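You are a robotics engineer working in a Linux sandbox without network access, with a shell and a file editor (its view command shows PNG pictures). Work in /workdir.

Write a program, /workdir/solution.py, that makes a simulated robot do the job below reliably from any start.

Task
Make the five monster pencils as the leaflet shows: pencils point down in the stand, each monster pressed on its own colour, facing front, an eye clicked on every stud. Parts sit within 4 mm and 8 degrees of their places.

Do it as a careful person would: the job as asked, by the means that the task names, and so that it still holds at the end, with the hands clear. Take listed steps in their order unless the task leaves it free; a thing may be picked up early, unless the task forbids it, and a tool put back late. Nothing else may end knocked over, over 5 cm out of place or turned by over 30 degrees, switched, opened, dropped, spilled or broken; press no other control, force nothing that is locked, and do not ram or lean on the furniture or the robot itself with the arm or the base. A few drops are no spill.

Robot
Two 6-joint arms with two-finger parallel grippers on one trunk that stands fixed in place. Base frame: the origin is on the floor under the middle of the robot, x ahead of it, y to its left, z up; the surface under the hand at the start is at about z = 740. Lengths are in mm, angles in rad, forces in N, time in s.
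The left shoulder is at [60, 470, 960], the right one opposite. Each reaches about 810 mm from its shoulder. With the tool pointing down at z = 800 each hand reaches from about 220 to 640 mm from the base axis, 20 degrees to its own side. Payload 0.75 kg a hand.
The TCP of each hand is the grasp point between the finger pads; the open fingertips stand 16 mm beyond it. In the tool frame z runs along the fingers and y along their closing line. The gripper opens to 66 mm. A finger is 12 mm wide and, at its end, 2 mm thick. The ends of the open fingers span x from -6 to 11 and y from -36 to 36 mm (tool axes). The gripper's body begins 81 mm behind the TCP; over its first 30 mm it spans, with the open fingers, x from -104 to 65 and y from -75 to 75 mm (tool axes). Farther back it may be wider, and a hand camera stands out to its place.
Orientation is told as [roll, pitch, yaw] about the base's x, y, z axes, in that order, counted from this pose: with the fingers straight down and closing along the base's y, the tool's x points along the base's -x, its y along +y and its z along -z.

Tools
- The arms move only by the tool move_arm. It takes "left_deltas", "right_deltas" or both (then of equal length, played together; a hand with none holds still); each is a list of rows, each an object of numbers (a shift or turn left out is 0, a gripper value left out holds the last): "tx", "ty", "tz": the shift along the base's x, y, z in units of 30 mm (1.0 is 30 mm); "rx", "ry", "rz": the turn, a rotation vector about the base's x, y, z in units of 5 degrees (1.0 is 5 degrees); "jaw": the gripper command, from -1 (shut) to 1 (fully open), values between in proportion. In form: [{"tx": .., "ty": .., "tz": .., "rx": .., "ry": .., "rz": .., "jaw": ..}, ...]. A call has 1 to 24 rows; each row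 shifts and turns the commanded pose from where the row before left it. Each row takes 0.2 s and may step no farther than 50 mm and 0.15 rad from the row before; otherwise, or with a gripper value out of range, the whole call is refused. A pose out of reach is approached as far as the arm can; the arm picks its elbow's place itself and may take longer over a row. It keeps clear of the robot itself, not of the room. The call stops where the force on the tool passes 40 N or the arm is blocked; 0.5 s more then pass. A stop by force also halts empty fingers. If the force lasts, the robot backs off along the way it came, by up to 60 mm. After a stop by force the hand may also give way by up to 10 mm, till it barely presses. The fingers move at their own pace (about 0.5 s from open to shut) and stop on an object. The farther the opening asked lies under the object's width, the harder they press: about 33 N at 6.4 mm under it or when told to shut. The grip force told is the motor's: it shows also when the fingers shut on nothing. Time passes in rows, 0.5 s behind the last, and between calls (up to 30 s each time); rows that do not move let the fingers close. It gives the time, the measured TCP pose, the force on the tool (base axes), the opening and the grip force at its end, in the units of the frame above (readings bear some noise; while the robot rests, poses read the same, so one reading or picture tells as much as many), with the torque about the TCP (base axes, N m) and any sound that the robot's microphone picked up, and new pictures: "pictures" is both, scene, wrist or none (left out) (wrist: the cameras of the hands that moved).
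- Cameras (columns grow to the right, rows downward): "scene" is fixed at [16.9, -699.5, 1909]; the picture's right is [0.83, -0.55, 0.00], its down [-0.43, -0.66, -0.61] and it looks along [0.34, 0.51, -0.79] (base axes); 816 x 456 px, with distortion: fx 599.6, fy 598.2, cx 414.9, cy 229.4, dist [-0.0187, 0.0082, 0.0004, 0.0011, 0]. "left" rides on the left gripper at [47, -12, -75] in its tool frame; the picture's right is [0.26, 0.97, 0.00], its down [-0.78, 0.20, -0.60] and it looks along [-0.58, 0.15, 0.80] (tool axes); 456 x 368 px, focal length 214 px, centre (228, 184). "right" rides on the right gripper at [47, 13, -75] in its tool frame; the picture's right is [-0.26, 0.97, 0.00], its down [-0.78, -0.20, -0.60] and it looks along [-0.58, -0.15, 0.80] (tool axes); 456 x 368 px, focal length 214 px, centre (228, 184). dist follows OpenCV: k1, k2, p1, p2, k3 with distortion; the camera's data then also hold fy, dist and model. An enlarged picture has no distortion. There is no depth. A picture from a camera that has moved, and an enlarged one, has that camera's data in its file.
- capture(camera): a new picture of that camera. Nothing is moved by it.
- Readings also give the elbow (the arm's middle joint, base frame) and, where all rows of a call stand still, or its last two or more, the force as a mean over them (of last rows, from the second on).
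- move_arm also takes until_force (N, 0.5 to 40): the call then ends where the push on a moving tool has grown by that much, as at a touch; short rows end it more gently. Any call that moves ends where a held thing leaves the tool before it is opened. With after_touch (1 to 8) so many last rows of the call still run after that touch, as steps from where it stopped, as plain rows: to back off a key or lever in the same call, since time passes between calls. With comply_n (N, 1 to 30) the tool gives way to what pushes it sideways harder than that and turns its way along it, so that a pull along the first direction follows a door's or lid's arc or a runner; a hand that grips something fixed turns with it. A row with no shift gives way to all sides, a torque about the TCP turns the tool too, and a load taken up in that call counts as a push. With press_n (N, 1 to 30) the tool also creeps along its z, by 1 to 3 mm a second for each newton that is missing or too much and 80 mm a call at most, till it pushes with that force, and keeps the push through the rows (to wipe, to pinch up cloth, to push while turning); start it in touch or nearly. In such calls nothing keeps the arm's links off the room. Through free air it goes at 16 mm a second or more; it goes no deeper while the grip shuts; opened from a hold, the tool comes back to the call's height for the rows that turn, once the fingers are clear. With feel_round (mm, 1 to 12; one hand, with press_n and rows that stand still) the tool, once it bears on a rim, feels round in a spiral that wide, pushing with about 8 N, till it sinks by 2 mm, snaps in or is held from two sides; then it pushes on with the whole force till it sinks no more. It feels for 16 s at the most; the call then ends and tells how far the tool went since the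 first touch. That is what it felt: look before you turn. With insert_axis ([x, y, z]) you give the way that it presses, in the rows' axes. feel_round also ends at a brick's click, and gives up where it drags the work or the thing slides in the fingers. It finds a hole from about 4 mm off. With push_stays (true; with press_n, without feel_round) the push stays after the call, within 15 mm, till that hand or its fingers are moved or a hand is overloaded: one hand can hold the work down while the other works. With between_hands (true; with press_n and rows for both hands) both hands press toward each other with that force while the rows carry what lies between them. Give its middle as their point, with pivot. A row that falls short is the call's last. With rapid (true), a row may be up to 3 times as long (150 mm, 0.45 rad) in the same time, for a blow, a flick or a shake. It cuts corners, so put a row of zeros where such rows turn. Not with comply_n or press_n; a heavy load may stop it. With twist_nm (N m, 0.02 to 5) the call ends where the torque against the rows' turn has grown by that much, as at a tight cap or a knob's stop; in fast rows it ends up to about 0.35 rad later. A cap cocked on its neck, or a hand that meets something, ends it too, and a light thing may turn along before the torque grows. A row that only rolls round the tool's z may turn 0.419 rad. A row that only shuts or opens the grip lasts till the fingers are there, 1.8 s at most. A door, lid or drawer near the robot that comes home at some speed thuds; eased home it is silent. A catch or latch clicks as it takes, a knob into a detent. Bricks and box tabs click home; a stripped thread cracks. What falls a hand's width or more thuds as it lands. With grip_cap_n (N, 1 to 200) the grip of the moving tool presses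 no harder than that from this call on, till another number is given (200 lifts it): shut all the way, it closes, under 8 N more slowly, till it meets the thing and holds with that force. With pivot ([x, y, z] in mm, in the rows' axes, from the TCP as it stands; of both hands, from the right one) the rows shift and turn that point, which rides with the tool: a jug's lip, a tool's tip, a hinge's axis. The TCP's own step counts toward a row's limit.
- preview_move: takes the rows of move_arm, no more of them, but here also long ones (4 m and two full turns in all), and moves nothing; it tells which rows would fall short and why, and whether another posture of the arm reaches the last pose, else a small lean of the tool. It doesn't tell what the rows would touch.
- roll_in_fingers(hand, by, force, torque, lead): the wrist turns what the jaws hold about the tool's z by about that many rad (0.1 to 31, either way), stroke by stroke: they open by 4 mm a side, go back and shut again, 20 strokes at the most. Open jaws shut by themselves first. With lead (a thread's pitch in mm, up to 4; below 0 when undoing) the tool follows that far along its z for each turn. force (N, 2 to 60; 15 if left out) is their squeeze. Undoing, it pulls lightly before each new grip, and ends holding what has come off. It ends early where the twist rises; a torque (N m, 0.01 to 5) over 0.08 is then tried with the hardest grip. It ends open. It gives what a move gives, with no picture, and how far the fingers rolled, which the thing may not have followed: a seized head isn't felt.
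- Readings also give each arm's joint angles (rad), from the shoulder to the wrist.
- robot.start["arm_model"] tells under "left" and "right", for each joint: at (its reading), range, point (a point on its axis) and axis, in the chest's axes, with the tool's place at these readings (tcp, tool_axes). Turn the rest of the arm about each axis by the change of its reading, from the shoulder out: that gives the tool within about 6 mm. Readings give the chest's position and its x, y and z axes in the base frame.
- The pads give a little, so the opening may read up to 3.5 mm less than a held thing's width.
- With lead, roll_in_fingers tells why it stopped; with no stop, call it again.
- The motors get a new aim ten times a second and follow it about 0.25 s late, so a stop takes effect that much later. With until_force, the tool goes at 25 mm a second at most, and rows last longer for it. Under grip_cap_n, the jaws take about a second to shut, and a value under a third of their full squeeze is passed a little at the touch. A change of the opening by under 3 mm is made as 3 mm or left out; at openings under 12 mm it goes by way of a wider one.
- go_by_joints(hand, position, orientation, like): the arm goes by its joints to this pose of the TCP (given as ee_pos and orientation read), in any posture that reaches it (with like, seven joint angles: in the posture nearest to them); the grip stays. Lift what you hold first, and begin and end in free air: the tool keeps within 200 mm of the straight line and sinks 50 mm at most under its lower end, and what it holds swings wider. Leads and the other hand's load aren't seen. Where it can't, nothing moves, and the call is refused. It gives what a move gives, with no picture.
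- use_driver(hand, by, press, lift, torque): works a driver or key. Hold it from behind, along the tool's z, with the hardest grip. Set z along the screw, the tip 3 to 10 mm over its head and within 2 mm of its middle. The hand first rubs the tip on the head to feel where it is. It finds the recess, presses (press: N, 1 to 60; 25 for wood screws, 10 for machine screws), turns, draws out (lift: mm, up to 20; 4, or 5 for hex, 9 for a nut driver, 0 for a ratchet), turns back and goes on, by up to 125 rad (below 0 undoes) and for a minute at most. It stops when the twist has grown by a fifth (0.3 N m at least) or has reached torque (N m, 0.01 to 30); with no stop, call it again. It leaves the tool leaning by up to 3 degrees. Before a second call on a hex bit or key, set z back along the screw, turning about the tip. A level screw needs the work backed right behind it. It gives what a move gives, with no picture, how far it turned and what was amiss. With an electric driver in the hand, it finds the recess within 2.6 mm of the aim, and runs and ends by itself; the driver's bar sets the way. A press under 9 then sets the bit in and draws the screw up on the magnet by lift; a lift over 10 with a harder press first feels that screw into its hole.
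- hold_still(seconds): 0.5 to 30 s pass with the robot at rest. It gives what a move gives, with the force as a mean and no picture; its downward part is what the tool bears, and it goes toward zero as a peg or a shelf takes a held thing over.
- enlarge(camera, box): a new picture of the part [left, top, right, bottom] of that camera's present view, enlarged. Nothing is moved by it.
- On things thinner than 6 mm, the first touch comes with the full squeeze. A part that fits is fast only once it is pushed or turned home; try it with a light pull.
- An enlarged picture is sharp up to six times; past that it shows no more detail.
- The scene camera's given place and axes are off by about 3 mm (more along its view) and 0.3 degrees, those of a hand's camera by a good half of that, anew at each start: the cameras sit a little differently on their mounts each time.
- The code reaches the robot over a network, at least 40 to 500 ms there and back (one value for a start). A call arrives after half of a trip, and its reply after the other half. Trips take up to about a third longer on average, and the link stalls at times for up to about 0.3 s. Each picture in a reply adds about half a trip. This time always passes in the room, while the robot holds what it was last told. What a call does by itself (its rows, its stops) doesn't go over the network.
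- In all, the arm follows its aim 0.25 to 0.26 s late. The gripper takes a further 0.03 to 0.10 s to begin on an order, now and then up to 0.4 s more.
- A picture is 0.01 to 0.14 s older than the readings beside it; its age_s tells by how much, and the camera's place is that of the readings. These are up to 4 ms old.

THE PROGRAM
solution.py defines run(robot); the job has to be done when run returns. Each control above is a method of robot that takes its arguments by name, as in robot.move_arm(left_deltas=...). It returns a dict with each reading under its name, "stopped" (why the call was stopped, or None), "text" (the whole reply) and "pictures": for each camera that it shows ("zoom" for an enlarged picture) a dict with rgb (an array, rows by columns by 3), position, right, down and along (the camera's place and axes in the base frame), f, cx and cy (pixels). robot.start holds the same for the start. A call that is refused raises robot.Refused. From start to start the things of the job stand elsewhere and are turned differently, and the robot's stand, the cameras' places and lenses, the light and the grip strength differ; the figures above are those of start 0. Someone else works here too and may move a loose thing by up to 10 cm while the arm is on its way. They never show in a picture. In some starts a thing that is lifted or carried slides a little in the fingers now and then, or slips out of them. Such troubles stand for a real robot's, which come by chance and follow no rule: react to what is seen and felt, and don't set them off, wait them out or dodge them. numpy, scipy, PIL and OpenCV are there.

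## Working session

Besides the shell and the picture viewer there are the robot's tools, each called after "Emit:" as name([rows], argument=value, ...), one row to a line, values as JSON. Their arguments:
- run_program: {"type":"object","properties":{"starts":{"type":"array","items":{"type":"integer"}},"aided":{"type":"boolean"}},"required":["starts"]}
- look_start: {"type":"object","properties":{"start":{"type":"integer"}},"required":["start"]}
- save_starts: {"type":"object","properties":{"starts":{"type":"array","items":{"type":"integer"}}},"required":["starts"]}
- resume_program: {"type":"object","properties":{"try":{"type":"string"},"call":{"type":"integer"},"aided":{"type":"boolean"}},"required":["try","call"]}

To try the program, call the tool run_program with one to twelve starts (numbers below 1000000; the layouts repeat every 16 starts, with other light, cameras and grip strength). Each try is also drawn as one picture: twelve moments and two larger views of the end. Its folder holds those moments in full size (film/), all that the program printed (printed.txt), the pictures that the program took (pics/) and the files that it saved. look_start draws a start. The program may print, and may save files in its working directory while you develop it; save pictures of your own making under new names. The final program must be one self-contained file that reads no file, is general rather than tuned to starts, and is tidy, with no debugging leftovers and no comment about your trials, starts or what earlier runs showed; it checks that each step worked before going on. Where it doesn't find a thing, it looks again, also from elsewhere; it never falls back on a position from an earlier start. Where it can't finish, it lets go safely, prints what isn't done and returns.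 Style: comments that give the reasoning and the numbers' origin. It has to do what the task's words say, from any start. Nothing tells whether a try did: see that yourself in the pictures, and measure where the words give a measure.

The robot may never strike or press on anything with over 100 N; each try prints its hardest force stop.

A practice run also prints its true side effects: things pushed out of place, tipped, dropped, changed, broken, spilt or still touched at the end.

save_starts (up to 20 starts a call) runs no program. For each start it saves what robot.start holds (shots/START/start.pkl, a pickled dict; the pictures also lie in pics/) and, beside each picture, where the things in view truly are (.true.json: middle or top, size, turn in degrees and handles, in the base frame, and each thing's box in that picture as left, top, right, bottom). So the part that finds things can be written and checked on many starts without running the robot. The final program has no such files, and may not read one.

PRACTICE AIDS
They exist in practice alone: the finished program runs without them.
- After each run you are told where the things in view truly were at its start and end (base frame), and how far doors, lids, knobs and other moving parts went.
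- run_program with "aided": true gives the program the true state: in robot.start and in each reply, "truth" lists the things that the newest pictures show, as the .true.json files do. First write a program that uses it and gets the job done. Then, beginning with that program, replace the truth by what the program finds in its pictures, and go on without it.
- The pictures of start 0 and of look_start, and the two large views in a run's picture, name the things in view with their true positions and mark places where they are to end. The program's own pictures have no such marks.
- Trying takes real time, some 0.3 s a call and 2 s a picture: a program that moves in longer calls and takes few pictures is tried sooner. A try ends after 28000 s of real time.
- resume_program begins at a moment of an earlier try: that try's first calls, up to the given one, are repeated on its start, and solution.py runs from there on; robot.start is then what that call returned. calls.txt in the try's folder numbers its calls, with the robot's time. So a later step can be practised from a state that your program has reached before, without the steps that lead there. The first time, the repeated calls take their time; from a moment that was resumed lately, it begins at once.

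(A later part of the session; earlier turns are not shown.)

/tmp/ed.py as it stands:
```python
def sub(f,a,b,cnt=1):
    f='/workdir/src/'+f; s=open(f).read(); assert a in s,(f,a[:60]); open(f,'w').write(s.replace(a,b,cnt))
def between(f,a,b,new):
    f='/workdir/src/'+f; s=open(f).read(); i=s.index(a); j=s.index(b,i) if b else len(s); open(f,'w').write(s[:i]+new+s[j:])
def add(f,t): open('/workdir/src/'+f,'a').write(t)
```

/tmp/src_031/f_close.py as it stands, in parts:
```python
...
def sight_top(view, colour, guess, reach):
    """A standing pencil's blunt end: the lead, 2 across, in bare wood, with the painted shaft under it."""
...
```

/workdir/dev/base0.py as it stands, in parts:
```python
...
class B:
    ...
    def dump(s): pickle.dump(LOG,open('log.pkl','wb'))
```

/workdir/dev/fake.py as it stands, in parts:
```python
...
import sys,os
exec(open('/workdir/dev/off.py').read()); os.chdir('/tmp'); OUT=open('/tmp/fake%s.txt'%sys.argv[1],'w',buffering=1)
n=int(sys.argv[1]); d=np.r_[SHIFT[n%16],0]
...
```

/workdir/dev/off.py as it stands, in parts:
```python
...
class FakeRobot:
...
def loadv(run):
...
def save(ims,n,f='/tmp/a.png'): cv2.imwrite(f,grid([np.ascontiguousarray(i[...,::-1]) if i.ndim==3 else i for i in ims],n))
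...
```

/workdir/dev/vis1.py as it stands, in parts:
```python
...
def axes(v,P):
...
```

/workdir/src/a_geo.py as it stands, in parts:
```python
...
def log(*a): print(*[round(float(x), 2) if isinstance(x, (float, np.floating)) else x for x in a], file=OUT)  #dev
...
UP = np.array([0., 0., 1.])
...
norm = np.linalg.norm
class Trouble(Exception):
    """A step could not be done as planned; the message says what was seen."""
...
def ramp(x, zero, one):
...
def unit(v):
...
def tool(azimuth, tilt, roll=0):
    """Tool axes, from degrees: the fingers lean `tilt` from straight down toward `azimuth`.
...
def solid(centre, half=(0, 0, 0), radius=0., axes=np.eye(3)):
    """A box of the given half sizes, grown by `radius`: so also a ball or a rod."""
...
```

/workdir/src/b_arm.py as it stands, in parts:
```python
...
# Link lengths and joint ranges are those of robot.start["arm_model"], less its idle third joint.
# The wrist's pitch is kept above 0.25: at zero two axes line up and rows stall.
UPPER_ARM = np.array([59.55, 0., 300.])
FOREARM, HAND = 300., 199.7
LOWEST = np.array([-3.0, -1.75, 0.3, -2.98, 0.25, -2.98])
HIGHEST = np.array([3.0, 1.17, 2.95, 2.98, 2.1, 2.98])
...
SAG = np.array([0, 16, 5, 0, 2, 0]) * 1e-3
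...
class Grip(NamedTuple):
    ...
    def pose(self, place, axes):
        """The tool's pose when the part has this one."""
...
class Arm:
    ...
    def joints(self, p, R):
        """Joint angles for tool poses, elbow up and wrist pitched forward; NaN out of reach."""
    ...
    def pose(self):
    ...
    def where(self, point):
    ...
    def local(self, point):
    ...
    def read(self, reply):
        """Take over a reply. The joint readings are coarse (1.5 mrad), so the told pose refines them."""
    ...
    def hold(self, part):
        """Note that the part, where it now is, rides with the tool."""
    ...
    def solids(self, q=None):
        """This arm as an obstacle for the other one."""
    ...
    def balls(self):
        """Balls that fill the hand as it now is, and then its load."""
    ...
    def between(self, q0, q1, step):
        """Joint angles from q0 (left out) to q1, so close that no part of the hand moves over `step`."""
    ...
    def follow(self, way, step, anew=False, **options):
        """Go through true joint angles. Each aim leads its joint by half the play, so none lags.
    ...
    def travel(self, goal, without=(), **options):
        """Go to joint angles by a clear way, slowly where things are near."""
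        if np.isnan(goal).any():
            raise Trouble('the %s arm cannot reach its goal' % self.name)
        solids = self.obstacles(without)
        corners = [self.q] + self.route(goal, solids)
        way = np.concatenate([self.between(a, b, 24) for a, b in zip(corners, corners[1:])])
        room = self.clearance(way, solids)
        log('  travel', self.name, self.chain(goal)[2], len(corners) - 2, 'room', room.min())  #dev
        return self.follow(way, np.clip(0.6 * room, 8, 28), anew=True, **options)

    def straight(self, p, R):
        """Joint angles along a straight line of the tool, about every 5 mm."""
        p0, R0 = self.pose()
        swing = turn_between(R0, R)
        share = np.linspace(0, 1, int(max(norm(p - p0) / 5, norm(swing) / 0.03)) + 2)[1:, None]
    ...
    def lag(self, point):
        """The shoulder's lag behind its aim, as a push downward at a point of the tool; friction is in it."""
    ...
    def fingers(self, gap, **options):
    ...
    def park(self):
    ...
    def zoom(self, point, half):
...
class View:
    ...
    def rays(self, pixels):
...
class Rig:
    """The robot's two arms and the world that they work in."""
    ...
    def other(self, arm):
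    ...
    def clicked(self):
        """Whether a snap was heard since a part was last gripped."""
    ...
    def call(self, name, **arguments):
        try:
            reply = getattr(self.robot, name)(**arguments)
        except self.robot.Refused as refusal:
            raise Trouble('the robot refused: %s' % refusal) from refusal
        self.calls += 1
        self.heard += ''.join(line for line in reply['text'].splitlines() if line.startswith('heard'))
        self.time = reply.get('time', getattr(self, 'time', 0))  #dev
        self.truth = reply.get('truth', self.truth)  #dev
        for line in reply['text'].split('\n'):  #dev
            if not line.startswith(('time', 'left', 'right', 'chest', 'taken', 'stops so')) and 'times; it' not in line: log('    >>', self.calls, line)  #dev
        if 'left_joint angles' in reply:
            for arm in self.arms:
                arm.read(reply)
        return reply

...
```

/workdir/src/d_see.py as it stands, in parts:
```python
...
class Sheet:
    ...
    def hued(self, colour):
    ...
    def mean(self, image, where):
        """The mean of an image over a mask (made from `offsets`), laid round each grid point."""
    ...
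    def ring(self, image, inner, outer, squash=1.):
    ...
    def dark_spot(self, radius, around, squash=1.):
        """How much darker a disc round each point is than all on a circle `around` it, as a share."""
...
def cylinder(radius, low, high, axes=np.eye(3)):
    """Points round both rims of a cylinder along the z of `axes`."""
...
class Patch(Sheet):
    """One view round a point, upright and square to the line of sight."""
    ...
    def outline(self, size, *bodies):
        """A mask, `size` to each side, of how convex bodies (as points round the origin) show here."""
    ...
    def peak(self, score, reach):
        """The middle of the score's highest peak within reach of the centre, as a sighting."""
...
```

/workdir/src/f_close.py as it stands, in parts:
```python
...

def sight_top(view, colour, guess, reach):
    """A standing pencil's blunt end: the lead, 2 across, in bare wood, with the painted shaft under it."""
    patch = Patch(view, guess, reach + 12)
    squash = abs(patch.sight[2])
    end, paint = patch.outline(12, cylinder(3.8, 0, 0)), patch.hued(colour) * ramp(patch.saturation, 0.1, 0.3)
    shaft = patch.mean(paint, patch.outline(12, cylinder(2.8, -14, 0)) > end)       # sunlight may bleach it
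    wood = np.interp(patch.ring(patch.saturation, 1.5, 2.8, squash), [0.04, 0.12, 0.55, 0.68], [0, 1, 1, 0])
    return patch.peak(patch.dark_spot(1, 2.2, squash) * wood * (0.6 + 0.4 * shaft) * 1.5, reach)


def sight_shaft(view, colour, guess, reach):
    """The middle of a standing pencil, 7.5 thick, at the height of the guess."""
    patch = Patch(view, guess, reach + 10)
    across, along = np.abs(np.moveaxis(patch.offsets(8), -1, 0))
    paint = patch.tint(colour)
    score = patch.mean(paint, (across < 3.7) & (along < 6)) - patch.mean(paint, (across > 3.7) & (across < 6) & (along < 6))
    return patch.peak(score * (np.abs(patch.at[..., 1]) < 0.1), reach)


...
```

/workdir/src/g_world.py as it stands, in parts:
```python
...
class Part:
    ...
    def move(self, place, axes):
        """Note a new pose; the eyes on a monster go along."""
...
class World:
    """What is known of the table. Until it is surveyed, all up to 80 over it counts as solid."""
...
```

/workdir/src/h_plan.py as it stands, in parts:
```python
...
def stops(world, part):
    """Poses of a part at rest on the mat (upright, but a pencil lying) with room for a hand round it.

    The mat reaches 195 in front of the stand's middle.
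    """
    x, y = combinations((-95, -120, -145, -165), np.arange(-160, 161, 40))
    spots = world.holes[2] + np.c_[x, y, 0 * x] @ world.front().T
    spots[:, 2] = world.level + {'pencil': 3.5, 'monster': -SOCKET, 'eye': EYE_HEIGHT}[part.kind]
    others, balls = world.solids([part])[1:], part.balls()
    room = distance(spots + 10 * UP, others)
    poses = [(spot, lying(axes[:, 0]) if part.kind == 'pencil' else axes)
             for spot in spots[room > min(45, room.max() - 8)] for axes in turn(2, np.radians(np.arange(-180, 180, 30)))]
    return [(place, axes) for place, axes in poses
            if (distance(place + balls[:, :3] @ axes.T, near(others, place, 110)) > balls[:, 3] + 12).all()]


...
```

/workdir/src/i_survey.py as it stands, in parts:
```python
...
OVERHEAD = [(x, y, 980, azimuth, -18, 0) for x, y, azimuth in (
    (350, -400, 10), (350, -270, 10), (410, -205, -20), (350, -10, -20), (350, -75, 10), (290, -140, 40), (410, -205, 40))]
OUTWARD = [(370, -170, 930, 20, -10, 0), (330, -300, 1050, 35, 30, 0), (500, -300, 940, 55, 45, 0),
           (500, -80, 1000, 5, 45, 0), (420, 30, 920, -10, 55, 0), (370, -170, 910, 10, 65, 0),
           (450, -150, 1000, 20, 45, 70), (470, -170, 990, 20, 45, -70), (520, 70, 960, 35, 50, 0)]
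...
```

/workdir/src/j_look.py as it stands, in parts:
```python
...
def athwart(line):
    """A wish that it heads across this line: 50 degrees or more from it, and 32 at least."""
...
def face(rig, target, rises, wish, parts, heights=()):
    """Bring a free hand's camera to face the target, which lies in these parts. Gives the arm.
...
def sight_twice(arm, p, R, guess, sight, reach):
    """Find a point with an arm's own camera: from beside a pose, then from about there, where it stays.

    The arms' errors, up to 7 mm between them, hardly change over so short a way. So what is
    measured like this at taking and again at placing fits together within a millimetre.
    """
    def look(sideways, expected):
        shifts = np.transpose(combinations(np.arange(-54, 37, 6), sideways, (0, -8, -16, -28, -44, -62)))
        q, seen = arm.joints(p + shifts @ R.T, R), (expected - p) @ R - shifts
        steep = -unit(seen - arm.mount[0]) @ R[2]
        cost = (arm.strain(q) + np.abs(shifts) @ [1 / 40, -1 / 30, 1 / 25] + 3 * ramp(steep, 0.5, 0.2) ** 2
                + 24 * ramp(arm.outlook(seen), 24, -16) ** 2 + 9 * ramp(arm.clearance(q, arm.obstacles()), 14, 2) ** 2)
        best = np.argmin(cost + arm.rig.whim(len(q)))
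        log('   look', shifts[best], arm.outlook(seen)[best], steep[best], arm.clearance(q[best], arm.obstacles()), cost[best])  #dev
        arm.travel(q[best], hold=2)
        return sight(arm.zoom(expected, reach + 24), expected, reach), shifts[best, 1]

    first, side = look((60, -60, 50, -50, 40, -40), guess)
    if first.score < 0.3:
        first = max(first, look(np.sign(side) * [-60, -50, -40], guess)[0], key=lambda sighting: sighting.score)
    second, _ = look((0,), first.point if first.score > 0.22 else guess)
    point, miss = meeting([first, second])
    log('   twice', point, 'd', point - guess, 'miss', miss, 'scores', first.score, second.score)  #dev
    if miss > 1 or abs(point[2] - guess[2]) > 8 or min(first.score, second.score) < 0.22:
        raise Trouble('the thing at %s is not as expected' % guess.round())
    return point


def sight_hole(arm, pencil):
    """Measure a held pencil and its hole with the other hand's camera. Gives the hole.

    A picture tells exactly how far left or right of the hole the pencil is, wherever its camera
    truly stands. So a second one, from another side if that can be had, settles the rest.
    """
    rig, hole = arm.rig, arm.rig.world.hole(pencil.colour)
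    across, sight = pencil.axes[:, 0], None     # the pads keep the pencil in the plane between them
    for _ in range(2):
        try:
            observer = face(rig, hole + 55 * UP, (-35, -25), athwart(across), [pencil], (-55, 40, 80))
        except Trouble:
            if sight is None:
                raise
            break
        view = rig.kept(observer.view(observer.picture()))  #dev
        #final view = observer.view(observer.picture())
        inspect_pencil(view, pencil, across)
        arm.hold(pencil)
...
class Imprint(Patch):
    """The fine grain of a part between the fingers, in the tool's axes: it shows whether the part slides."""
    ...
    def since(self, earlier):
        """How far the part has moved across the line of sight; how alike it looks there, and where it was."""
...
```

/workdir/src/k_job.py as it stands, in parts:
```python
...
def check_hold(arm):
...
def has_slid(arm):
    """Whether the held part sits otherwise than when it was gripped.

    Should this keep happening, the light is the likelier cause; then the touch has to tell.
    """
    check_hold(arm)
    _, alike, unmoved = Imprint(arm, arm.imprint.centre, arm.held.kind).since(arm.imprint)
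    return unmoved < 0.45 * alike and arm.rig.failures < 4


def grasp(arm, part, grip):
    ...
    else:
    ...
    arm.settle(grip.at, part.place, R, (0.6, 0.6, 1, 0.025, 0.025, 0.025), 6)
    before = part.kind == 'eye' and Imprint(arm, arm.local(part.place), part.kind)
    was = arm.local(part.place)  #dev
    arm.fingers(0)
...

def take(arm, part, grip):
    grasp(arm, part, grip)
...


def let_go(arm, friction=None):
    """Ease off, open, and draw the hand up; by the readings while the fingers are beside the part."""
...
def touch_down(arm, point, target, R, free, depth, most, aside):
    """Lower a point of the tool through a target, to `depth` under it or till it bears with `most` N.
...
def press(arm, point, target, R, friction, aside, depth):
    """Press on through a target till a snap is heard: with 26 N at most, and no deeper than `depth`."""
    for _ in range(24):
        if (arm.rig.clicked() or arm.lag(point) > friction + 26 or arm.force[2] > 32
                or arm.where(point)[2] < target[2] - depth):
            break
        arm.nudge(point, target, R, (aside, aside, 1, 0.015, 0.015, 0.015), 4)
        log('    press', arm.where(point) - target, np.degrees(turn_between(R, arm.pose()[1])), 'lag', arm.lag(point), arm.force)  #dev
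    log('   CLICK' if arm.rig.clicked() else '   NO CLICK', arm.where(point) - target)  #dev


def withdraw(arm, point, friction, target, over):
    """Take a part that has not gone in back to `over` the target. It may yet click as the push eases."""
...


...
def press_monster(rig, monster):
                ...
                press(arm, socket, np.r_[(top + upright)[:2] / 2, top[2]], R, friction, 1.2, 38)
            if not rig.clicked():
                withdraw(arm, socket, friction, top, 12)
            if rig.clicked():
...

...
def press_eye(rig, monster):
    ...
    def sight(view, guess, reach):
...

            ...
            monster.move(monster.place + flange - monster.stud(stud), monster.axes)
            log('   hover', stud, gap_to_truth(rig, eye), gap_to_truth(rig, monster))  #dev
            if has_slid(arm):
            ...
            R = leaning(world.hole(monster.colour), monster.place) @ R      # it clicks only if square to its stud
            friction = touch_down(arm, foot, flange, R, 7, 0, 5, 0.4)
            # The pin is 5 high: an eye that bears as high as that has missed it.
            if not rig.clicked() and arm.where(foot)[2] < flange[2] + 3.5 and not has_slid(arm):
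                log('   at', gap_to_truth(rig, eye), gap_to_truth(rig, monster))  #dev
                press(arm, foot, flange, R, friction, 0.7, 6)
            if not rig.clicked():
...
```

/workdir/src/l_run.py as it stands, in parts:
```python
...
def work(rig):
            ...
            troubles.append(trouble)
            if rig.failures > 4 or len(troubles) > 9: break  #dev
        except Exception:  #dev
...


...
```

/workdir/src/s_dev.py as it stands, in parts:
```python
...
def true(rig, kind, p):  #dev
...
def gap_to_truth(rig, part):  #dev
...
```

View /tmp/a.png

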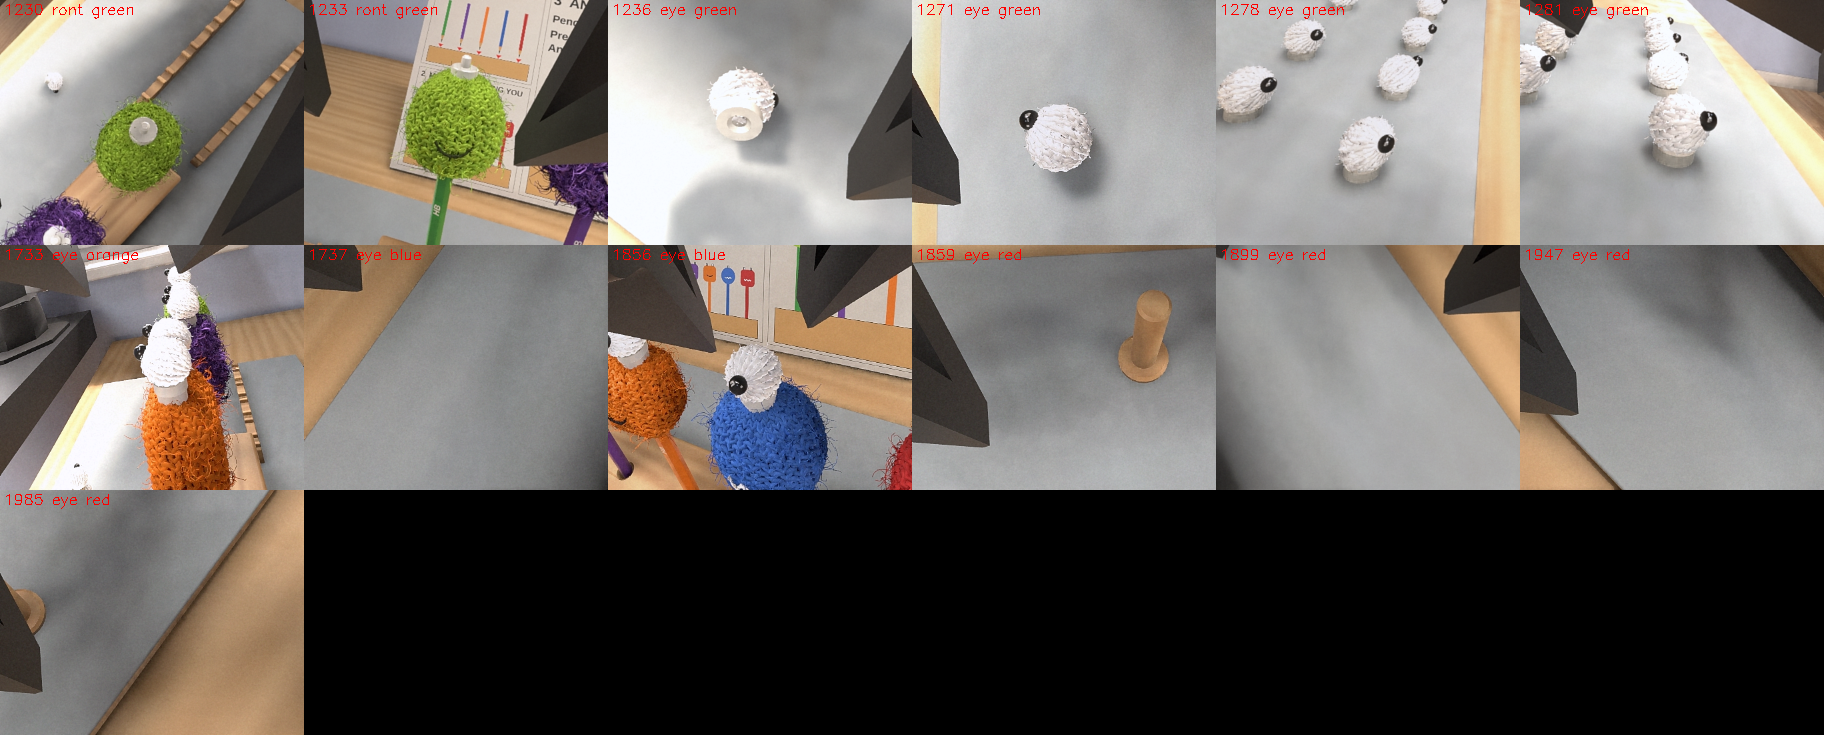

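```bash
cd /workdir; sed -n '1026,1064p' runs/033_start103/o.txt | grep -v "travel\|draw" | sed 's/array//g; s/  */ /g' | cut -c1-200; echo; for r in 033_start103 033_start107 032_start80 032_start85 032_start91; do awk '/== press_eye/{p=1} p&&/down \[/{d=$0} p&&/   at /{print "AT", d} p&&/BLOCKED/{print "BL", d} p&&/   press \[/{printf "   p %s\n", $0} p&&/CLICK/{print}' runs/$r/o.txt | sed 's/  */ /g; s/\[ /[/g' | awk '/^AT|^BL/{printf "\n%s z %s lag %s;", $1,$5,$10} /^ p/{printf " %s/%s", $5,$10} /CLICK/{printf " %s", $1}' | tr -d ']'; done
```

```text
 eye [ 279.5 -144.6 756.7] -36.33 scores 0.92 0.71 9.39 ([275.0, -145.0, 758.0], -37.0, 0)
 choose 2.34 2.34 None
 grip white eye left az 60.0 tilt 36.0 slant 0.0 xz -0.59 cost 2.34
 look [ -6 -50 0] 22.09 0.59 [16.6] -1.46
 look [-24 0 0] 23.69 0.75 [10.9] 1.29
 twice [ 331.9 -108.1 758.9] d [ 0.5 -1.4 2.2] miss 0.16 scores 1.09 1.07
 settle left 2 [ 0. -0.3 -0.3] [ 0.4 0.2 -0.4]
 settle left 5 [ 0.3 -0.4 0. ] [-0.5 0.2 -0.1]
 imprint [ 0.9 -1. ] 0.61 0.3
 gripped white eye 18.1 [-0.3 0.4 0.2] [-1.8 1.8 1.3] ('T', ([ 0.7, -2.5, -0.1]), -359, 0)
 lifted [-1.4 1.1 42.4] ('T', ([ 1.3, -2.4, -0.6]), -359, 1)
 look [ 6 60 0] 22.96 0.63 [47.9] -1.83
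 look [0 0 0] 24.12 0.69 [32.2] 0.01
 twice [430. 160.9 950.7] d [ 1. 2.7 -0. ] miss 0.0 scores 0.66 0.5
 hover 0 ('T', ([ 0.8, 6. , -0.9]), 0, 1) ('T', ([-0. , 2.9, -0.3]), 1, 3)
 imprint [0. 0.] 0.39 0.39
 down [-0.2 0.5 25.1] [-2.8 -1.6 0.4] lag 1.78 [ 0. -0.2 3.2]
 down [-0.1 0.4 21.7] [-2.6 -1.4 0.1] lag 4.29 [ 0.5 -1.6 3.4]
 down [-0.6 -0.3 15.2] [-2.1 -0.5 -0.5] lag 4.26 [-3.4 5.6 -0.3]
 down [-0.7 -0.1 10.4] [-1.7 -0.4 0.2] lag 1.54 [-2.2 2.1 1. ]
 down [-0. 0.6 9.6] [-1.7 -0.2 0.2] lag 3.1 [-4.6 6. 0.3]
 down [0.3 0.2 9.3] [-1.8 -0.3 0.2] lag 3.16 [-3.4 3. 1.7]
 down [ 0.3 -0.4 5.4] [-1.6 0.2 -0.2] lag 2.37 [-7.2 9.5 -1.8]
 down [0.3 0.2 3.7] [-1.6 0.1 0.1] lag 4.57 [-3.5 6.2 1.6]
 down [0.2 0.6 3.4] [-1.3 0.5 -0.5] lag 6.3 [-7.3 8.9 2.3]
 down [1.1 0.4 3.2] [-1.2 0.2 -0.1] lag 6.73 [-0.4 2.4 8.1]
 down [1.2 0.5 3. ] [-1.3 0. 0.2] lag 9.13 [-2.1 1.4 10.3]
 down [1.3 0.4 2.8] [-1.3 -0. 0.2] lag 11.21 [ 1.5 -1.1 14.6]
 imprint [0. 0.] 0.37 0.37
 at ('T', ([ 1.6, 5.9, -1.8]), 0, 3) ('T', ([-0. , 1.9, 0.7]), 0, 4)
 press [1.4 0.5 1.6] [-1.1 0.3 -0.2] lag 13.95 [ 0.8 -0.3 14.4]
 press [ -3. -3.2 -10. ] [-0.4 1.3 -0.1] lag 7.72 [-2.1 3.4 8.5]
 NO CLICK [ -3. -3.2 -10. ]
 BLOCKED


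AT z 2.8 lag 11.21; 1.6/13.95 -10./lag NO
BL z 2.8 lag 11.21;
AT z -1. lag lag; -1.5/7.82 -1.6/9.11 -1.9/lag -2.1/15.71 -2.2/18.78 -15.9/12.32 NO
BL z -1. lag lag;
BL z 4.5 lag 5.1;
BL z 5.4 lag 5.16;
AT z 1.5 lag 7.51; 1.1/lag 0.2/12.15 CLICK
AT z 0.1 lag 9.75; -1./lag CLICK
AT z -0.2 lag 13.0; -0.3/14.37 -0.8/16.0 CLICK
AT z 1.4 lag 17.19; 1.3/18.92 1./lag 0.1/21.74 CLICK
AT z 1.8 lag 3.3; 0.9/5.69 CLICK
BL z -0.8 lag 5.48;
AT z 0.4 lag 6.95; 0.2/9.87 -1./lag CLICK
AT z 1.2 lag 7.01; 0.1/9.04 CLICK
AT z 1.7 lag 4.81; 0.6/6.79 CLICK
BL z 4.1 lag 7.69;
BL z 4.8 lag lag;
BL z 5.3 lag 7.28;
BL z 5.1 lag lag;
BL z 4.8 lag 8.75;
BL z 4.9 lag lag;
BL z 5.1 lag 7.94;
BL z 4.7 lag 6.82;
```

```bash
cd /workdir; sed -n '927,931p;981,985p' runs/033_start107/o.txt | cut -c1-200; cat > /tmp/v1.py <<'E'
exec(open('/workdir/dev/off.py').read())
ims=[]
V=[v for v in loadv('033_start107') if 'pencil orange' in v.tag and v.call>800]
for v in V:
    im=cv2.resize(v.rgb[::-1,::-1],(456,368)).copy(); cv2.putText(im,'%d %s'%(v.call,v.tag),(3,14),0,.5,(255,0,0),1); ims.append(im)
print(len(ims)); save(ims,4)
E
python3 /tmp/v1.py; for r in 033_start103 033_start107 031_start68; do awk '/== press_monster/{p=1} /== press_eye/{p=0} p&&/hover/{s=""} p&&/down \[|press \[/{l=$0; gsub(/[\[\]]/," ",l); n=split(l,a," "); if (a[4]<-2) s=s" "a[4]"/"int(a[9])} p&&/ CLICK/&&!/NO/{print s}' runs/$r/o.txt; done; grep -h "   top " runs/03[0-3]*/o.txt | tr -d '[]' | awk '{printf "%s ", $5}'
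```

```text
== check_pencil orange pencil time 2005.0
  face left [528.  117.  931.5] 0.97
  travel left [541.1  67.4 960.2] 1 room 14.02
   top [ 1.4 17.3  9. ] 0.29 ([521.0, 118.0, 842.0], 0.0, 4)
CHECKPOINT 1020 1020
== check_pencil orange pencil time 2127.7
  face left [528.  117.  931.5] 1.01
  travel left [498.2 103.5 965.3] 1 room 29.01
   top [-5.5 -3.6 -3.7] 0.77 ([521.0, 118.0, 842.0], 0.0, 4)
CHECKPOINT 1077 1077
4
 -2.2/10 -2.4/11 -13.6/6 -16.9/7 -19.1/9 -21.4/10 -23.8/11 -27.2/13 -29./16 -30.9/18 -31.1/21 -31.6/24 -32.4/28
 -8.3/0 -8.6/0 -10.8/0 -15.2/0 -17./0 -21.1/0 -23.7/0 -27./1 -27.1/2 -27.1/4 -27.2/6 -27.3/7
 -3.1/-1 -3.6/0 -8.9/-1 -10.7/-1 -12.1/0 -17.4/-1 -18.4/0 -24.7/-1 -26.4/0 -27.2/1 -27.9/4
 -10.4/-1 -12.6/-1 -14.3/0 -22./1 -26.1/0 -27.1/2 -27.5/3 -28.9/6
 -2.7/1 -3.8/2 -6.4/1 -9.1/0 -9.4/2 -13.5/1 -22./2 -25.6/2 -27.1/4 -27.6/7 -28.4/11
 -3.1/3 -6.8/2 -7.7/2 -10.3/1 -14.8/1 -17.4/1 -21.1/1 -24.6/3 -27.3/5 -28.4/8 -28.7/11
 -3./-4 -6.3/-5 -14.1/-6 -18.9/-6 -25.7/-5 -28.5/-3
 -4.3/-5 -4.2/-3 -6.9/-4 -10.2/-3 -14.4/-4 -19.3/-4 -21.2/-3 -25./-4 -25.6/-2 -26.3/0 -27.5/1
 -3.3/0 -8.7/-1 -12.6/-2 -13.5/-2 -15.9/-2 -18.3/-1 -20.9/-1 -26.6/-1 -27.3/0 -27.2/1 -27.2/3 -27.8/4 -28.6/6
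 -4.8/-1 -8.9/-2 -10.8/-2 -11./-1 -16.5/-1 -22.5/0 -24.5/0 -26.2/1 -26.6/2 -27.5/4 -28.3/6
 -9.4/1 -8.9/2 -16.3/1 -19.7/1 -25.5/4 -27.1/9 -27.8/14
 -3.1/0 -5.6/1 -8.3/2 -18.3/1 -27.5/2 -27.8/6 -28.9/10
 -13.4/0 -17.6/-1 -21.4/-1 -28.7/1
 -2.8/1 -7.1/0 -10.3/-1 -15.1/0 -21.9/1 -26.2/1 -27.5/3 -28.3/7
 -2.2/2 -4./2 -5.6/2 -11.3/1 -10.3/1 -15.4/2 -18.8/3 -22.9/3 -25.2/3 -26.2/6 -27.1/8
0.68 0.6 0.1 0.62 0.34 0.48 0.61 0.64 0.64 0.62 0.53 0.32 0.73 0.71 0.65 0.73 0.54 0.64 0.79 0.76 0.54 0.74 0.55 0.71 0.58 0.7 0.56 0.73 0.61 0.69 0.71 + 0.56 0.72 0.73 0.73 0.8 0.48 0.54 0.36 0.78 0.76 0.82 0.78 0.62 0.85 0.29 0.77 0.71 0.75 0.72 0.7 0.77 
```

View /tmp/a.png

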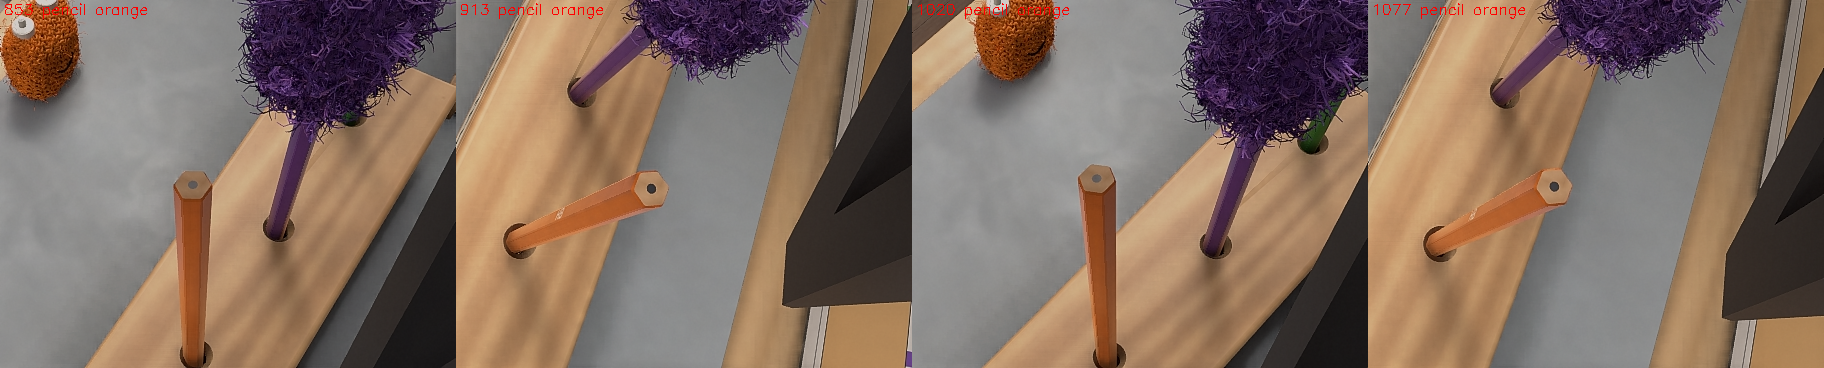

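```bash
cd /workdir; cat > /tmp/v2.py <<'E'
exec(open('/workdir/dev/off.py').read())
def top2(view, colour, guess, reach, k):
    patch = Patch(view, guess, reach + 12)
    squash = abs(patch.sight[2])
    end, paint = patch.outline(12, cylinder(3.8, 0, 0)), patch.hued(colour) * ramp(patch.saturation, 0.1, 0.3)
    shaft = patch.mean(paint, patch.outline(12, cylinder(2.8, -14, 0)) > end)
    wood = np.interp(patch.ring(patch.saturation, 1.5, 2.8, squash), [0.04, 0.12, 0.55, 0.68], [0, 1, 1, 0])
    if k: patch.grey=np.maximum(patch.rgb@np.array([1,0,-k],np.float32),0)
    sc=patch.dark_spot(1, 2.2, squash) * wood * (0.6 + 0.4 * shaft) * 1.5
    s=patch.peak(sc, reach); sc[norm(patch.grid-s.point,axis=2)<4]=0
    return s, patch.peak(sc,reach).score
rows=[]
for run in ('033_start107','033_start103','033_start100','033_start96','031_start68','031_start75','031_start64','030_start48','030_start52'):
    for v in loadv(run):
        t=v.tag.split()
        if len(t)==2 and t[0] in('pencil','monster') and v.f>300:
            T=[x for x in v.truth if x['name'].endswith('pencil') and t[1] in x['name'] and x['centre'][2]>830]
            c=v.rays([v.rgb.shape[1]/2,v.rgb.shape[0]/2]); g=v.place+c*(931.5-v.place[2])/c[2]
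            if v.place[2]<960 or c[2]>-.2 or not T and t[0]=='monster' or T and norm((g-T[0]['centre'])[:2])>30: continue
            R=[top2(v,t[1],g,20,k) for k in (0,.5,.7)]
            rows.append([x for s,o in R for x in (s.score,o)]+[norm(R[0][0].point-R[1][0].point),norm(R[0][0].point-R[2][0].point)])
            if min(rows[-1][0:6:2])<.45 or max(rows[-1][6:])>.5: print(run,v.call,v.tag,np.array(rows[-1]).round(2).tolist())
rows=np.array(rows); print(len(rows)); np.set_printoptions(precision=2); print(np.percentile(rows,[2,10,50,90,98],axis=0))
E
python3 /tmp/v2.py
```

```text
033_start107 142 pencil green [0.35, 0.22, 0.52, 0.18, 0.58, 0.15, 0.05, 0.07]
033_start107 853 pencil orange [0.63, 0.34, 0.62, 0.45, 0.75, 0.36, 20.2, 20.2]
033_start107 1020 pencil orange [0.29, 0.22, 0.6, 0.42, 0.73, 0.38, 25.25, 25.25]
033_start100 145 pencil green [0.56, 0.23, 0.53, 0.42, 0.59, 0.3, 4.34, 4.25]
033_start100 252 pencil orange [0.6, 0.45, 0.55, 0.53, 0.54, 0.51, 0.08, 12.93]
031_start68 146 pencil green [0.31, 0.3, 0.68, 0.24, 0.82, 0.34, 0.03, 0.05]
031_start75 198 pencil purple [0.55, 0.04, 0.45, 0.06, 0.38, 0.07, 0.02, 0.06]
43
[[ 0.31  0.04  0.49  0.02  0.48  0.02  0.01  0.01]
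 [ 0.49  0.04  0.56  0.04  0.58  0.03  0.01  0.01]
 [ 0.67  0.08  0.74  0.12  0.82  0.14  0.02  0.03]
 [ 0.78  0.33  0.95  0.44  1.01  0.37  0.06  0.09]
 [ 0.82  0.43  1.01  0.53  1.08  0.52 21.01 21.01]]
```

```bash
cd /workdir; cat >> /tmp/v2.py <<'E'
E
sed -i 's/^rows=\[\]/rows=[]; ims=[]/; s/if min(rows\[-1\]\[0:6:2\])<.45 or max(rows\[-1\]\[6:\])>.5: print.*/if min(rows[-1][0:6:2])<.5 or max(rows[-1][6:])>.5 or rows[-1][3]>.4: ims.append(mark(v,g,24,300,(R[0][0].point,1.5),(R[1][0].point,2.5),(R[2][0].point,3.5)))/' /tmp/v2.py; echo "save(ims,6)" >> /tmp/v2.py; python3 /tmp/v2.py | tail -1
```

```text
 [ 0.82  0.43  1.01  0.53  1.08  0.52 21.01 21.01]]
```

View /tmp/a.png

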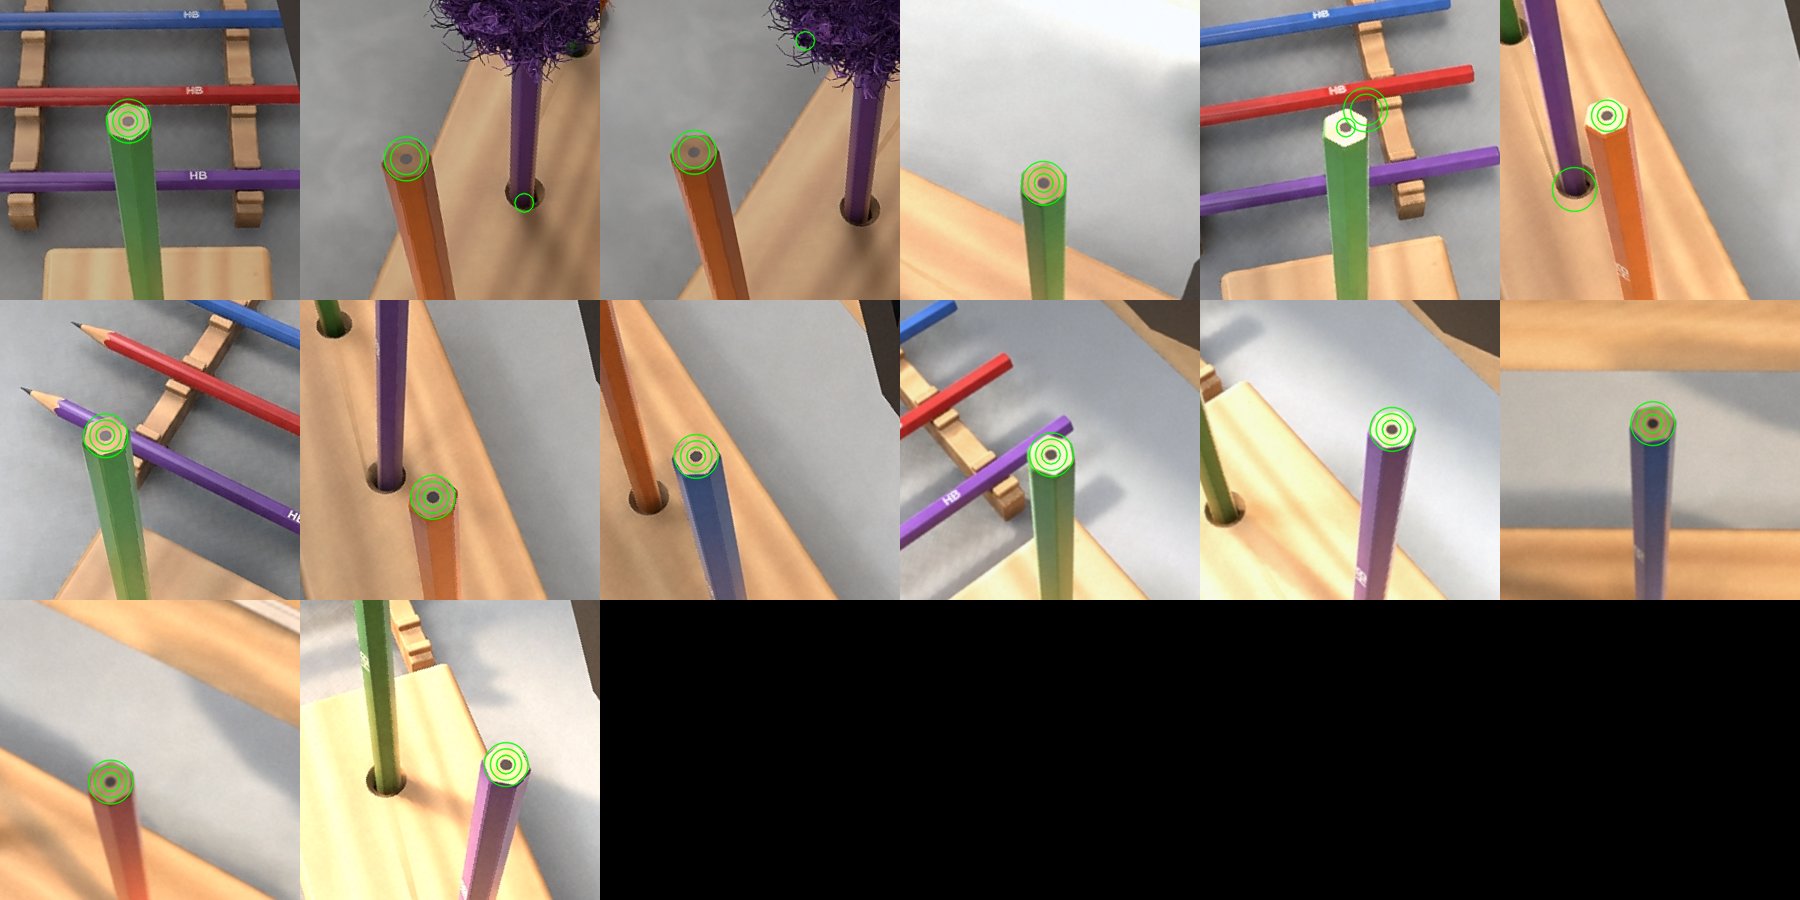

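```bash
cd /workdir; python3 - <<'E'
s=open('/tmp/v2.py').read()
s=s.replace("sc=patch.dark_spot(1, 2.2, squash) * wood * (0.6 + 0.4 * shaft) * 1.5","""m=patch.ring(patch.grey,1.6,3,squash); sd=np.sqrt(np.maximum(patch.ring(patch.grey**2,1.6,3,squash)-m*m,0))/(m+3)
    sc=patch.dark_spot(1, 2.2, squash) * wood * (0.6 + 0.4 * shaft) * 1.5*ramp(sd,.25,.08)""").replace("(0,.5,.7)","(0,.4,.6)")
open('/tmp/v2.py','w').write(s)
E
python3 /tmp/v2.py | tail -6
```

```text
43
[[0.22 0.01 0.47 0.   0.41 0.   0.   0.01]
 [0.47 0.02 0.55 0.01 0.55 0.01 0.01 0.01]
 [0.67 0.04 0.73 0.02 0.76 0.02 0.02 0.03]
 [0.78 0.08 0.93 0.08 0.97 0.06 0.05 0.07]
 [0.82 0.29 0.98 0.09 1.04 0.11 0.07 0.08]]
```

```bash
cd /workdir; cp -r src /tmp/src_033; python3 - <<'E'
exec(open('/workdir/dev/ed.py').read())
between('f_close.py','def sight_top','def sight_shaft','''def sight_top(view, colour, guess, reach):
    """A standing pencil's blunt end: the lead, 2 across, in even, bare wood, with the painted shaft under it."""
    patch = Patch(view, guess, reach + 12)
    patch.grey = patch.rgb[..., 0] - 0.4 * np.minimum(patch.rgb[..., 2], patch.rgb[..., 0])     # a glinting lead is dark in this
    squash = abs(patch.sight[2])
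    end, paint = patch.outline(12, cylinder(3.8, 0, 0)), patch.hued(colour) * ramp(patch.saturation, 0.1, 0.3)
    shaft = patch.mean(paint, patch.outline(12, cylinder(2.8, -14, 0)) > end)       # sunlight may bleach it
    mean, square, saturation = (patch.ring(image, 1.6, 3, squash) for image in (patch.grey, patch.grey ** 2, patch.saturation))
    wood = np.interp(saturation, [0.04, 0.12, 0.55, 0.68], [0, 1, 1, 0])
    even = ramp(np.sqrt(np.abs(square - mean ** 2)) / (mean + 3), 0.25, 0.08)
    return patch.peak(patch.dark_spot(1, 2.2, squash) * wood * even * (0.9 + 0.6 * shaft), reach)


''')
sub('b_arm.py',"LOWEST = np.array([-3.0, -1.75, 0.3,","LOWEST = np.array([-3.0, -1.75, 0.6,")
sub('b_arm.py',"# The wrist's pitch is kept above 0.25: at zero two axes line up and rows stall.","# The wrist's pitch is kept above 0.25 and the elbow above 0.6: where two axes line up, or the\n# arm is straight, rows fall short.")
sub('b_arm.py',"        return self.follow(way, np.clip(0.6 * room, 8, 28), anew=True, **options)\n","""        self.follow(way, np.clip(0.6 * room, 8, 28), anew=True, **options)
        if np.abs(self.aim - self.reading).max() > 0.12:     # twice the most lag: a row fell short
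            log('   lag', (self.aim - self.reading) * 1000, self.reading * 10)  #dev
            self.aim, self.slack = self.reading - SAG, np.zeros(6)
            raise Trouble('the %s arm did not get where it was sent' % self.name)
""")
sub('b_arm.py',"('time', 'left', 'right', 'chest', 'taken', 'stops so')","('time', 'left_', 'right_', 'left: ', 'right: ', 'chest', 'taken', 'stops so')")
sub('j_look.py',"np.sign(side) * [-60, -50, -40]","np.copysign([60, 50, 40], -side)")
sub('k_job.py',"""    return unmoved < 0.45 * alike and arm.rig.failures < 4""","""    return unmoved < max(0.8 * alike, 0.18) and arm.rig.failures < 4""")
between('k_job.py',"    before = part.kind == 'eye' and Imprint","def take(",'''    before = part.kind != 'pencil' and Imprint(arm, arm.local(part.place), part.kind)
    was = arm.local(part.place)  #dev
    arm.fingers(0)
    shift, alike = np.zeros(3), 1.
    if before:      # the pads push it a little, or the hand
        arm.imprint = Imprint(arm, before.centre, part.kind)
        shift, alike, _ = arm.imprint.since(before)
        log('   readings say', arm.local(part.place) - was, 'picture', shift)  #dev
        if part.kind == 'eye':
            part.move(arm.where(before.centre + shift), part.axes)
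    log('   gripped', part, arm.gap, was - grip.at, arm.local(part.place) - grip.at, gap_to_truth(arm.rig, part))  #dev
    arm.hold(part)
    arm.origin, arm.rig.heard = (part.place, part.axes), ''
    if part.kind != 'eye':
        arm.grip.at[1] = 0      # the pads have centred it
    check_hold(arm)
    if part.kind == 'eye' and (norm(shift) > 3.5 or alike < 0.2):
        let_go(arm)
        raise Trouble('the eye turned as the fingers closed')


''')
sub('k_job.py',"def withdraw(",'''def round_about(R, far):
    """Where to aim, one try after the other: at the measured spot, and then `far` to four sides of it."""
    closing = far * unit(R[:, 1] * [1, 1, 0])
    return 0 * closing, np.cross(UP, closing), -np.cross(UP, closing), closing, -closing


def withdraw(''')
sub('k_job.py',"""        if (arm.rig.clicked() or arm.lag(point) > friction + 26 or arm.force[2] > 32
                or arm.where(point)[2] < target[2] - depth):
            break
""","""        if (arm.rig.clicked() or arm.lag(point) > friction + 26 or arm.force[2] > 32
                or arm.where(point)[2] < target[2] - depth):
            break
        if arm.held.kind == 'eye' and has_slid(arm):     # off its pin, it would roll over in the fingers
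            break
""")
between('k_job.py',"    try:\n        for _ in range(2):\n            top = sight_twice","            if not rig.clicked():\n                withdraw(arm, socket",'''    arm.travel(arm.joints(p + 25 * UP, R), hold=2); peek(rig, arm, socket, monster)  #dev
    try:
        for aside in round_about(R, 2.6):
            top = sight_twice(arm, p, R, top, lambda view, guess, reach: sight_top(view, pencil.colour, guess, reach), 18)
            log('   hover', top - upright, aside, gap_to_truth(rig, monster), true(rig, 'pencil', pencil.place))  #dev
            if has_slid(arm):
                raise Trouble('the %s has slid in the fingers' % monster)
            friction = touch_down(arm, socket, top + aside, R, 3, 9, 5, 0.5)
            if arm.where(socket)[2] < top[2] - 8:       # the body's underside is 5 over the socket's mouth
                # A leaning pencil would be wedged in its hole, so the push brings it half way upright.
                press(arm, socket, np.r_[(top + upright)[:2] / 2, top[2]] + aside, R, friction, 1.2, 38)
''')
sub('k_job.py',"""        for _ in range(2):
            p, R = arm.grip.pose(monster.stud""","""        for aside in round_about(monster.axes @ arm.grip.axes.T, 1.8):
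            p, R = arm.grip.pose(monster.stud""")
sub('k_job.py',"log('   hover', stud,","log('   hover', stud, aside,")
sub('k_job.py',"touch_down(arm, foot, flange, R, 7, 0, 5, 0.4)","touch_down(arm, foot, flange + aside, R, 7, 0, 4, 0.4)")
sub('k_job.py',"""            # The pin is 5 high: an eye that bears as high as that has missed it.
            if not rig.clicked() and arm.where(foot)[2] < flange[2] + 3.5 and not has_slid(arm):""","""            if arm.where(foot)[2] < flange[2] + 3:      # an eye that bears higher stands on the pin, which is 5 high""")
sub('k_job.py',"press(arm, foot, flange, R, friction, 0.7, 6)","press(arm, foot, flange + aside, R, friction, 0.7, 5)")
sub('h_plan.py',"    others, balls = world.solids([part])[1:], part.balls()","    others = world.solids([part])[1:] + [solid(blank, radius=15) for blank in world.blanks]\n    balls = part.balls()")
add('s_dev.py','''
def peek(rig, arm, socket, monster):  #dev
    try:  #dev
        pt, line = arm.where(socket), np.array([1., 1, 0])  #dev
        for k in range(2):  #dev
            ob = face(rig, pt, (-4, 4, 12), athwart(line) if k else lambda s: 0 * s[:, 0], [monster], (50,))  #dev
            tag, rig.tag = rig.tag, 'peek ' + monster.colour; v = ob.zoom(pt + 24 * UP, 42); rig.tag = tag  #dev
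            pickle.dump((monster.colour, arm.where(socket), monster.place, monster.axes, arm.pose(), v.__dict__), open('peeks.pkl', 'ab'))  #dev
            line = pt - v.place  #dev
    except Trouble as t: log('   peek', t)  #dev
    rig.other(arm).park()  #dev
''')
E
python3 build.py; cat dev/fakeall.sh; cat > /tmp/v3.py <<'E'
exec(open('/workdir/dev/off.py').read())
rig=Rig(FakeRobot(0),World())
for arm in rig.arms:
    for x,y,z,az,t,r in OVERHEAD+OUTWARD:
        print(arm.joints(np.array([x, y*arm.side+50*(1-arm.side), z])+np.outer([0,30,60,90],UP), tool(az*arm.side,t,r*arm.side))[:,2].round(2).tolist(),end=' ')
    print()
E
python3 /tmp/v3.py; sh dev/fakeall.sh
```

```text
cd /workdir; for p in "0 4" "1 2" "5 6" "7 11" "15 13"; do for n in $p; do python3 dev/fake.py $n & done; wait; done; for n in 0 4 1 2 5 6 7 11 15 13; do echo $n staged $(grep -c "choose.*array" /tmp/fake$n.txt) $(grep "yaw" /tmp/fake$n.txt | awk '{print $2}') maxcost $(grep "grip .*cost" /tmp/fake$n.txt | awk '{print $NF}' | sort -n | tail -3) look $(grep "look " /tmp/fake$n.txt | awk '{print $NF}' | sort -n | tail -3); grep -E "TROUBLE|Error|line |MARGIN|OVERLAP|BLOCKED|NO CLICK" /tmp/fake$n.txt | head -12; done
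[1.85, 1.78, 1.7, 1.6] [1.79, 1.72, 1.63, 1.54] [1.5, 1.43, 1.34, 1.23] [1.21, 1.12, 1.02, 0.88] [1.33, 1.25, 1.15, 1.03] [1.71, 1.64, 1.55, 1.46] [1.43, 1.35, 1.26, 1.15] [1.73, 1.67, 1.6, 1.52] [2.21, 2.11, 2.01, 1.89] [1.97, 1.93, 1.87, 1.81] [1.68, 1.61, 1.54, 1.45] [1.52, 1.49, 1.45, 1.4] [2.61, 2.58, 2.55, 2.5] [2.07, 2.0, 1.93, 1.84] [2.07, 2.0, 1.93, 1.85] [1.38, 1.33, 1.27, 1.19] 
[1.82, 1.75, 1.66, 1.57] [1.61, 1.54, 1.45, 1.35] [1.28, 1.19, 1.09, 0.96] [nan, nan, nan, nan] [0.83, 0.69, nan, nan] [1.35, 1.27, 1.17, 1.05] [1.12, 1.02, 0.9, nan] [1.44, 1.38, 1.3, 1.21] [2.14, 2.04, 1.94, 1.83] [1.97, 1.92, 1.87, 1.81] [1.31, 1.23, 1.15, 1.04] [0.89, 0.85, 0.78, 0.68] [2.3, 2.28, 2.25, 2.21] [1.82, 1.76, 1.69, 1.6] [1.84, 1.78, 1.71, 1.63] [0.81, 0.73, 0.6, nan] 
0 calls 989 sim 2486 pics 184 cpu 67 undone 0
4 calls 948 sim 2453 pics 179 cpu 72 undone 0
2 calls 943 sim 2430 pics 179 cpu 61 undone 0
1 calls 923 sim 2364 pics 178 cpu 73 undone 0
5 calls 1035 sim 2576 pics 190 cpu 64 undone 0
6 calls 1003 sim 2554 pics 185 cpu 71 undone 0
11 calls 993 sim 2489 pics 185 cpu 60 undone 0
7 calls 871 sim 2257 pics 173 cpu 66 undone 0
13 calls 999 sim 2488 pics 185 cpu 60 undone 0
15 calls 934 sim 2385 pics 179 cpu 71 undone 0
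0 staged 3 0.0 0.0 0.0 0.0 0.0 maxcost 2.99 3.5 3.62 look 0.52 0.54 0.81
4 staged 2 0.0 0.0 0.0 0.0 0.0 maxcost 2.02 2.54 2.75 look 0.7 0.85 1.17
1 staged 2 0.0 0.0 0.0 0.0 0.0 maxcost 2.14 2.16 3.43 look 0.53 0.6 0.83
2 staged 2 0.0 0.0 0.0 0.0 0.0 maxcost 2.32 2.77 2.8 look 0.54 0.69 0.81
5 staged 4 0.0 0.0 0.0 0.0 0.0 maxcost 2.49 3.43 3.68 look 0.56 0.58 0.85
6 staged 3 0.0 0.0 0.0 0.0 0.0 maxcost 2.33 2.4 2.51 look 0.59 0.62 0.89
7 staged 1 0.0 0.0 0.0 0.0 0.0 maxcost 2.3 2.33 2.4 look 0.61 0.62 1.38
11 staged 3 0.0 0.0 0.0 0.0 0.0 maxcost 2.57 3.41 3.82 look 0.72 0.99 1.31
15 staged 2 0.0 0.0 0.0 0.0 0.0 maxcost 2.11 2.27 3.16 look 0.47 0.97 1.23
13 staged 3 0.0 0.0 0.0 0.0 0.0 maxcost 3.41 3.71 3.82 look 0.72 0.96 1.2
```

```bash
cd /workdir; python3 - <<'E'
exec(open('/workdir/dev/ed.py').read())
sub('i_survey.py',"(350, -10, -20)","(330, -30, -20)")
sub('l_run.py',"if rig.failures > 4 or len(troubles) > 9: break  #dev","if rig.failures > 3 or len(troubles) > 6 or rig.time > 3700: break  #dev")
E
python3 build.py; python3 /tmp/v3.py | cut -c1-200
```

```text
[1.85, 1.78, 1.7, 1.6] [1.79, 1.72, 1.63, 1.54] [1.5, 1.43, 1.34, 1.23] [1.38, 1.3, 1.2, 1.08] [1.33, 1.25, 1.15, 1.03] [1.71, 1.64, 1.55, 1.46] [1.43, 1.35, 1.26, 1.15] [1.73, 1.67, 1.6, 1.52] [2.21,
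[1.82, 1.75, 1.66, 1.57] [1.61, 1.54, 1.45, 1.35] [1.28, 1.19, 1.09, 0.96] [0.87, 0.74, nan, nan] [0.83, 0.69, nan, nan] [1.35, 1.27, 1.17, 1.05] [1.12, 1.02, 0.9, nan] [1.44, 1.38, 1.3, 1.21] [2.14, 
```

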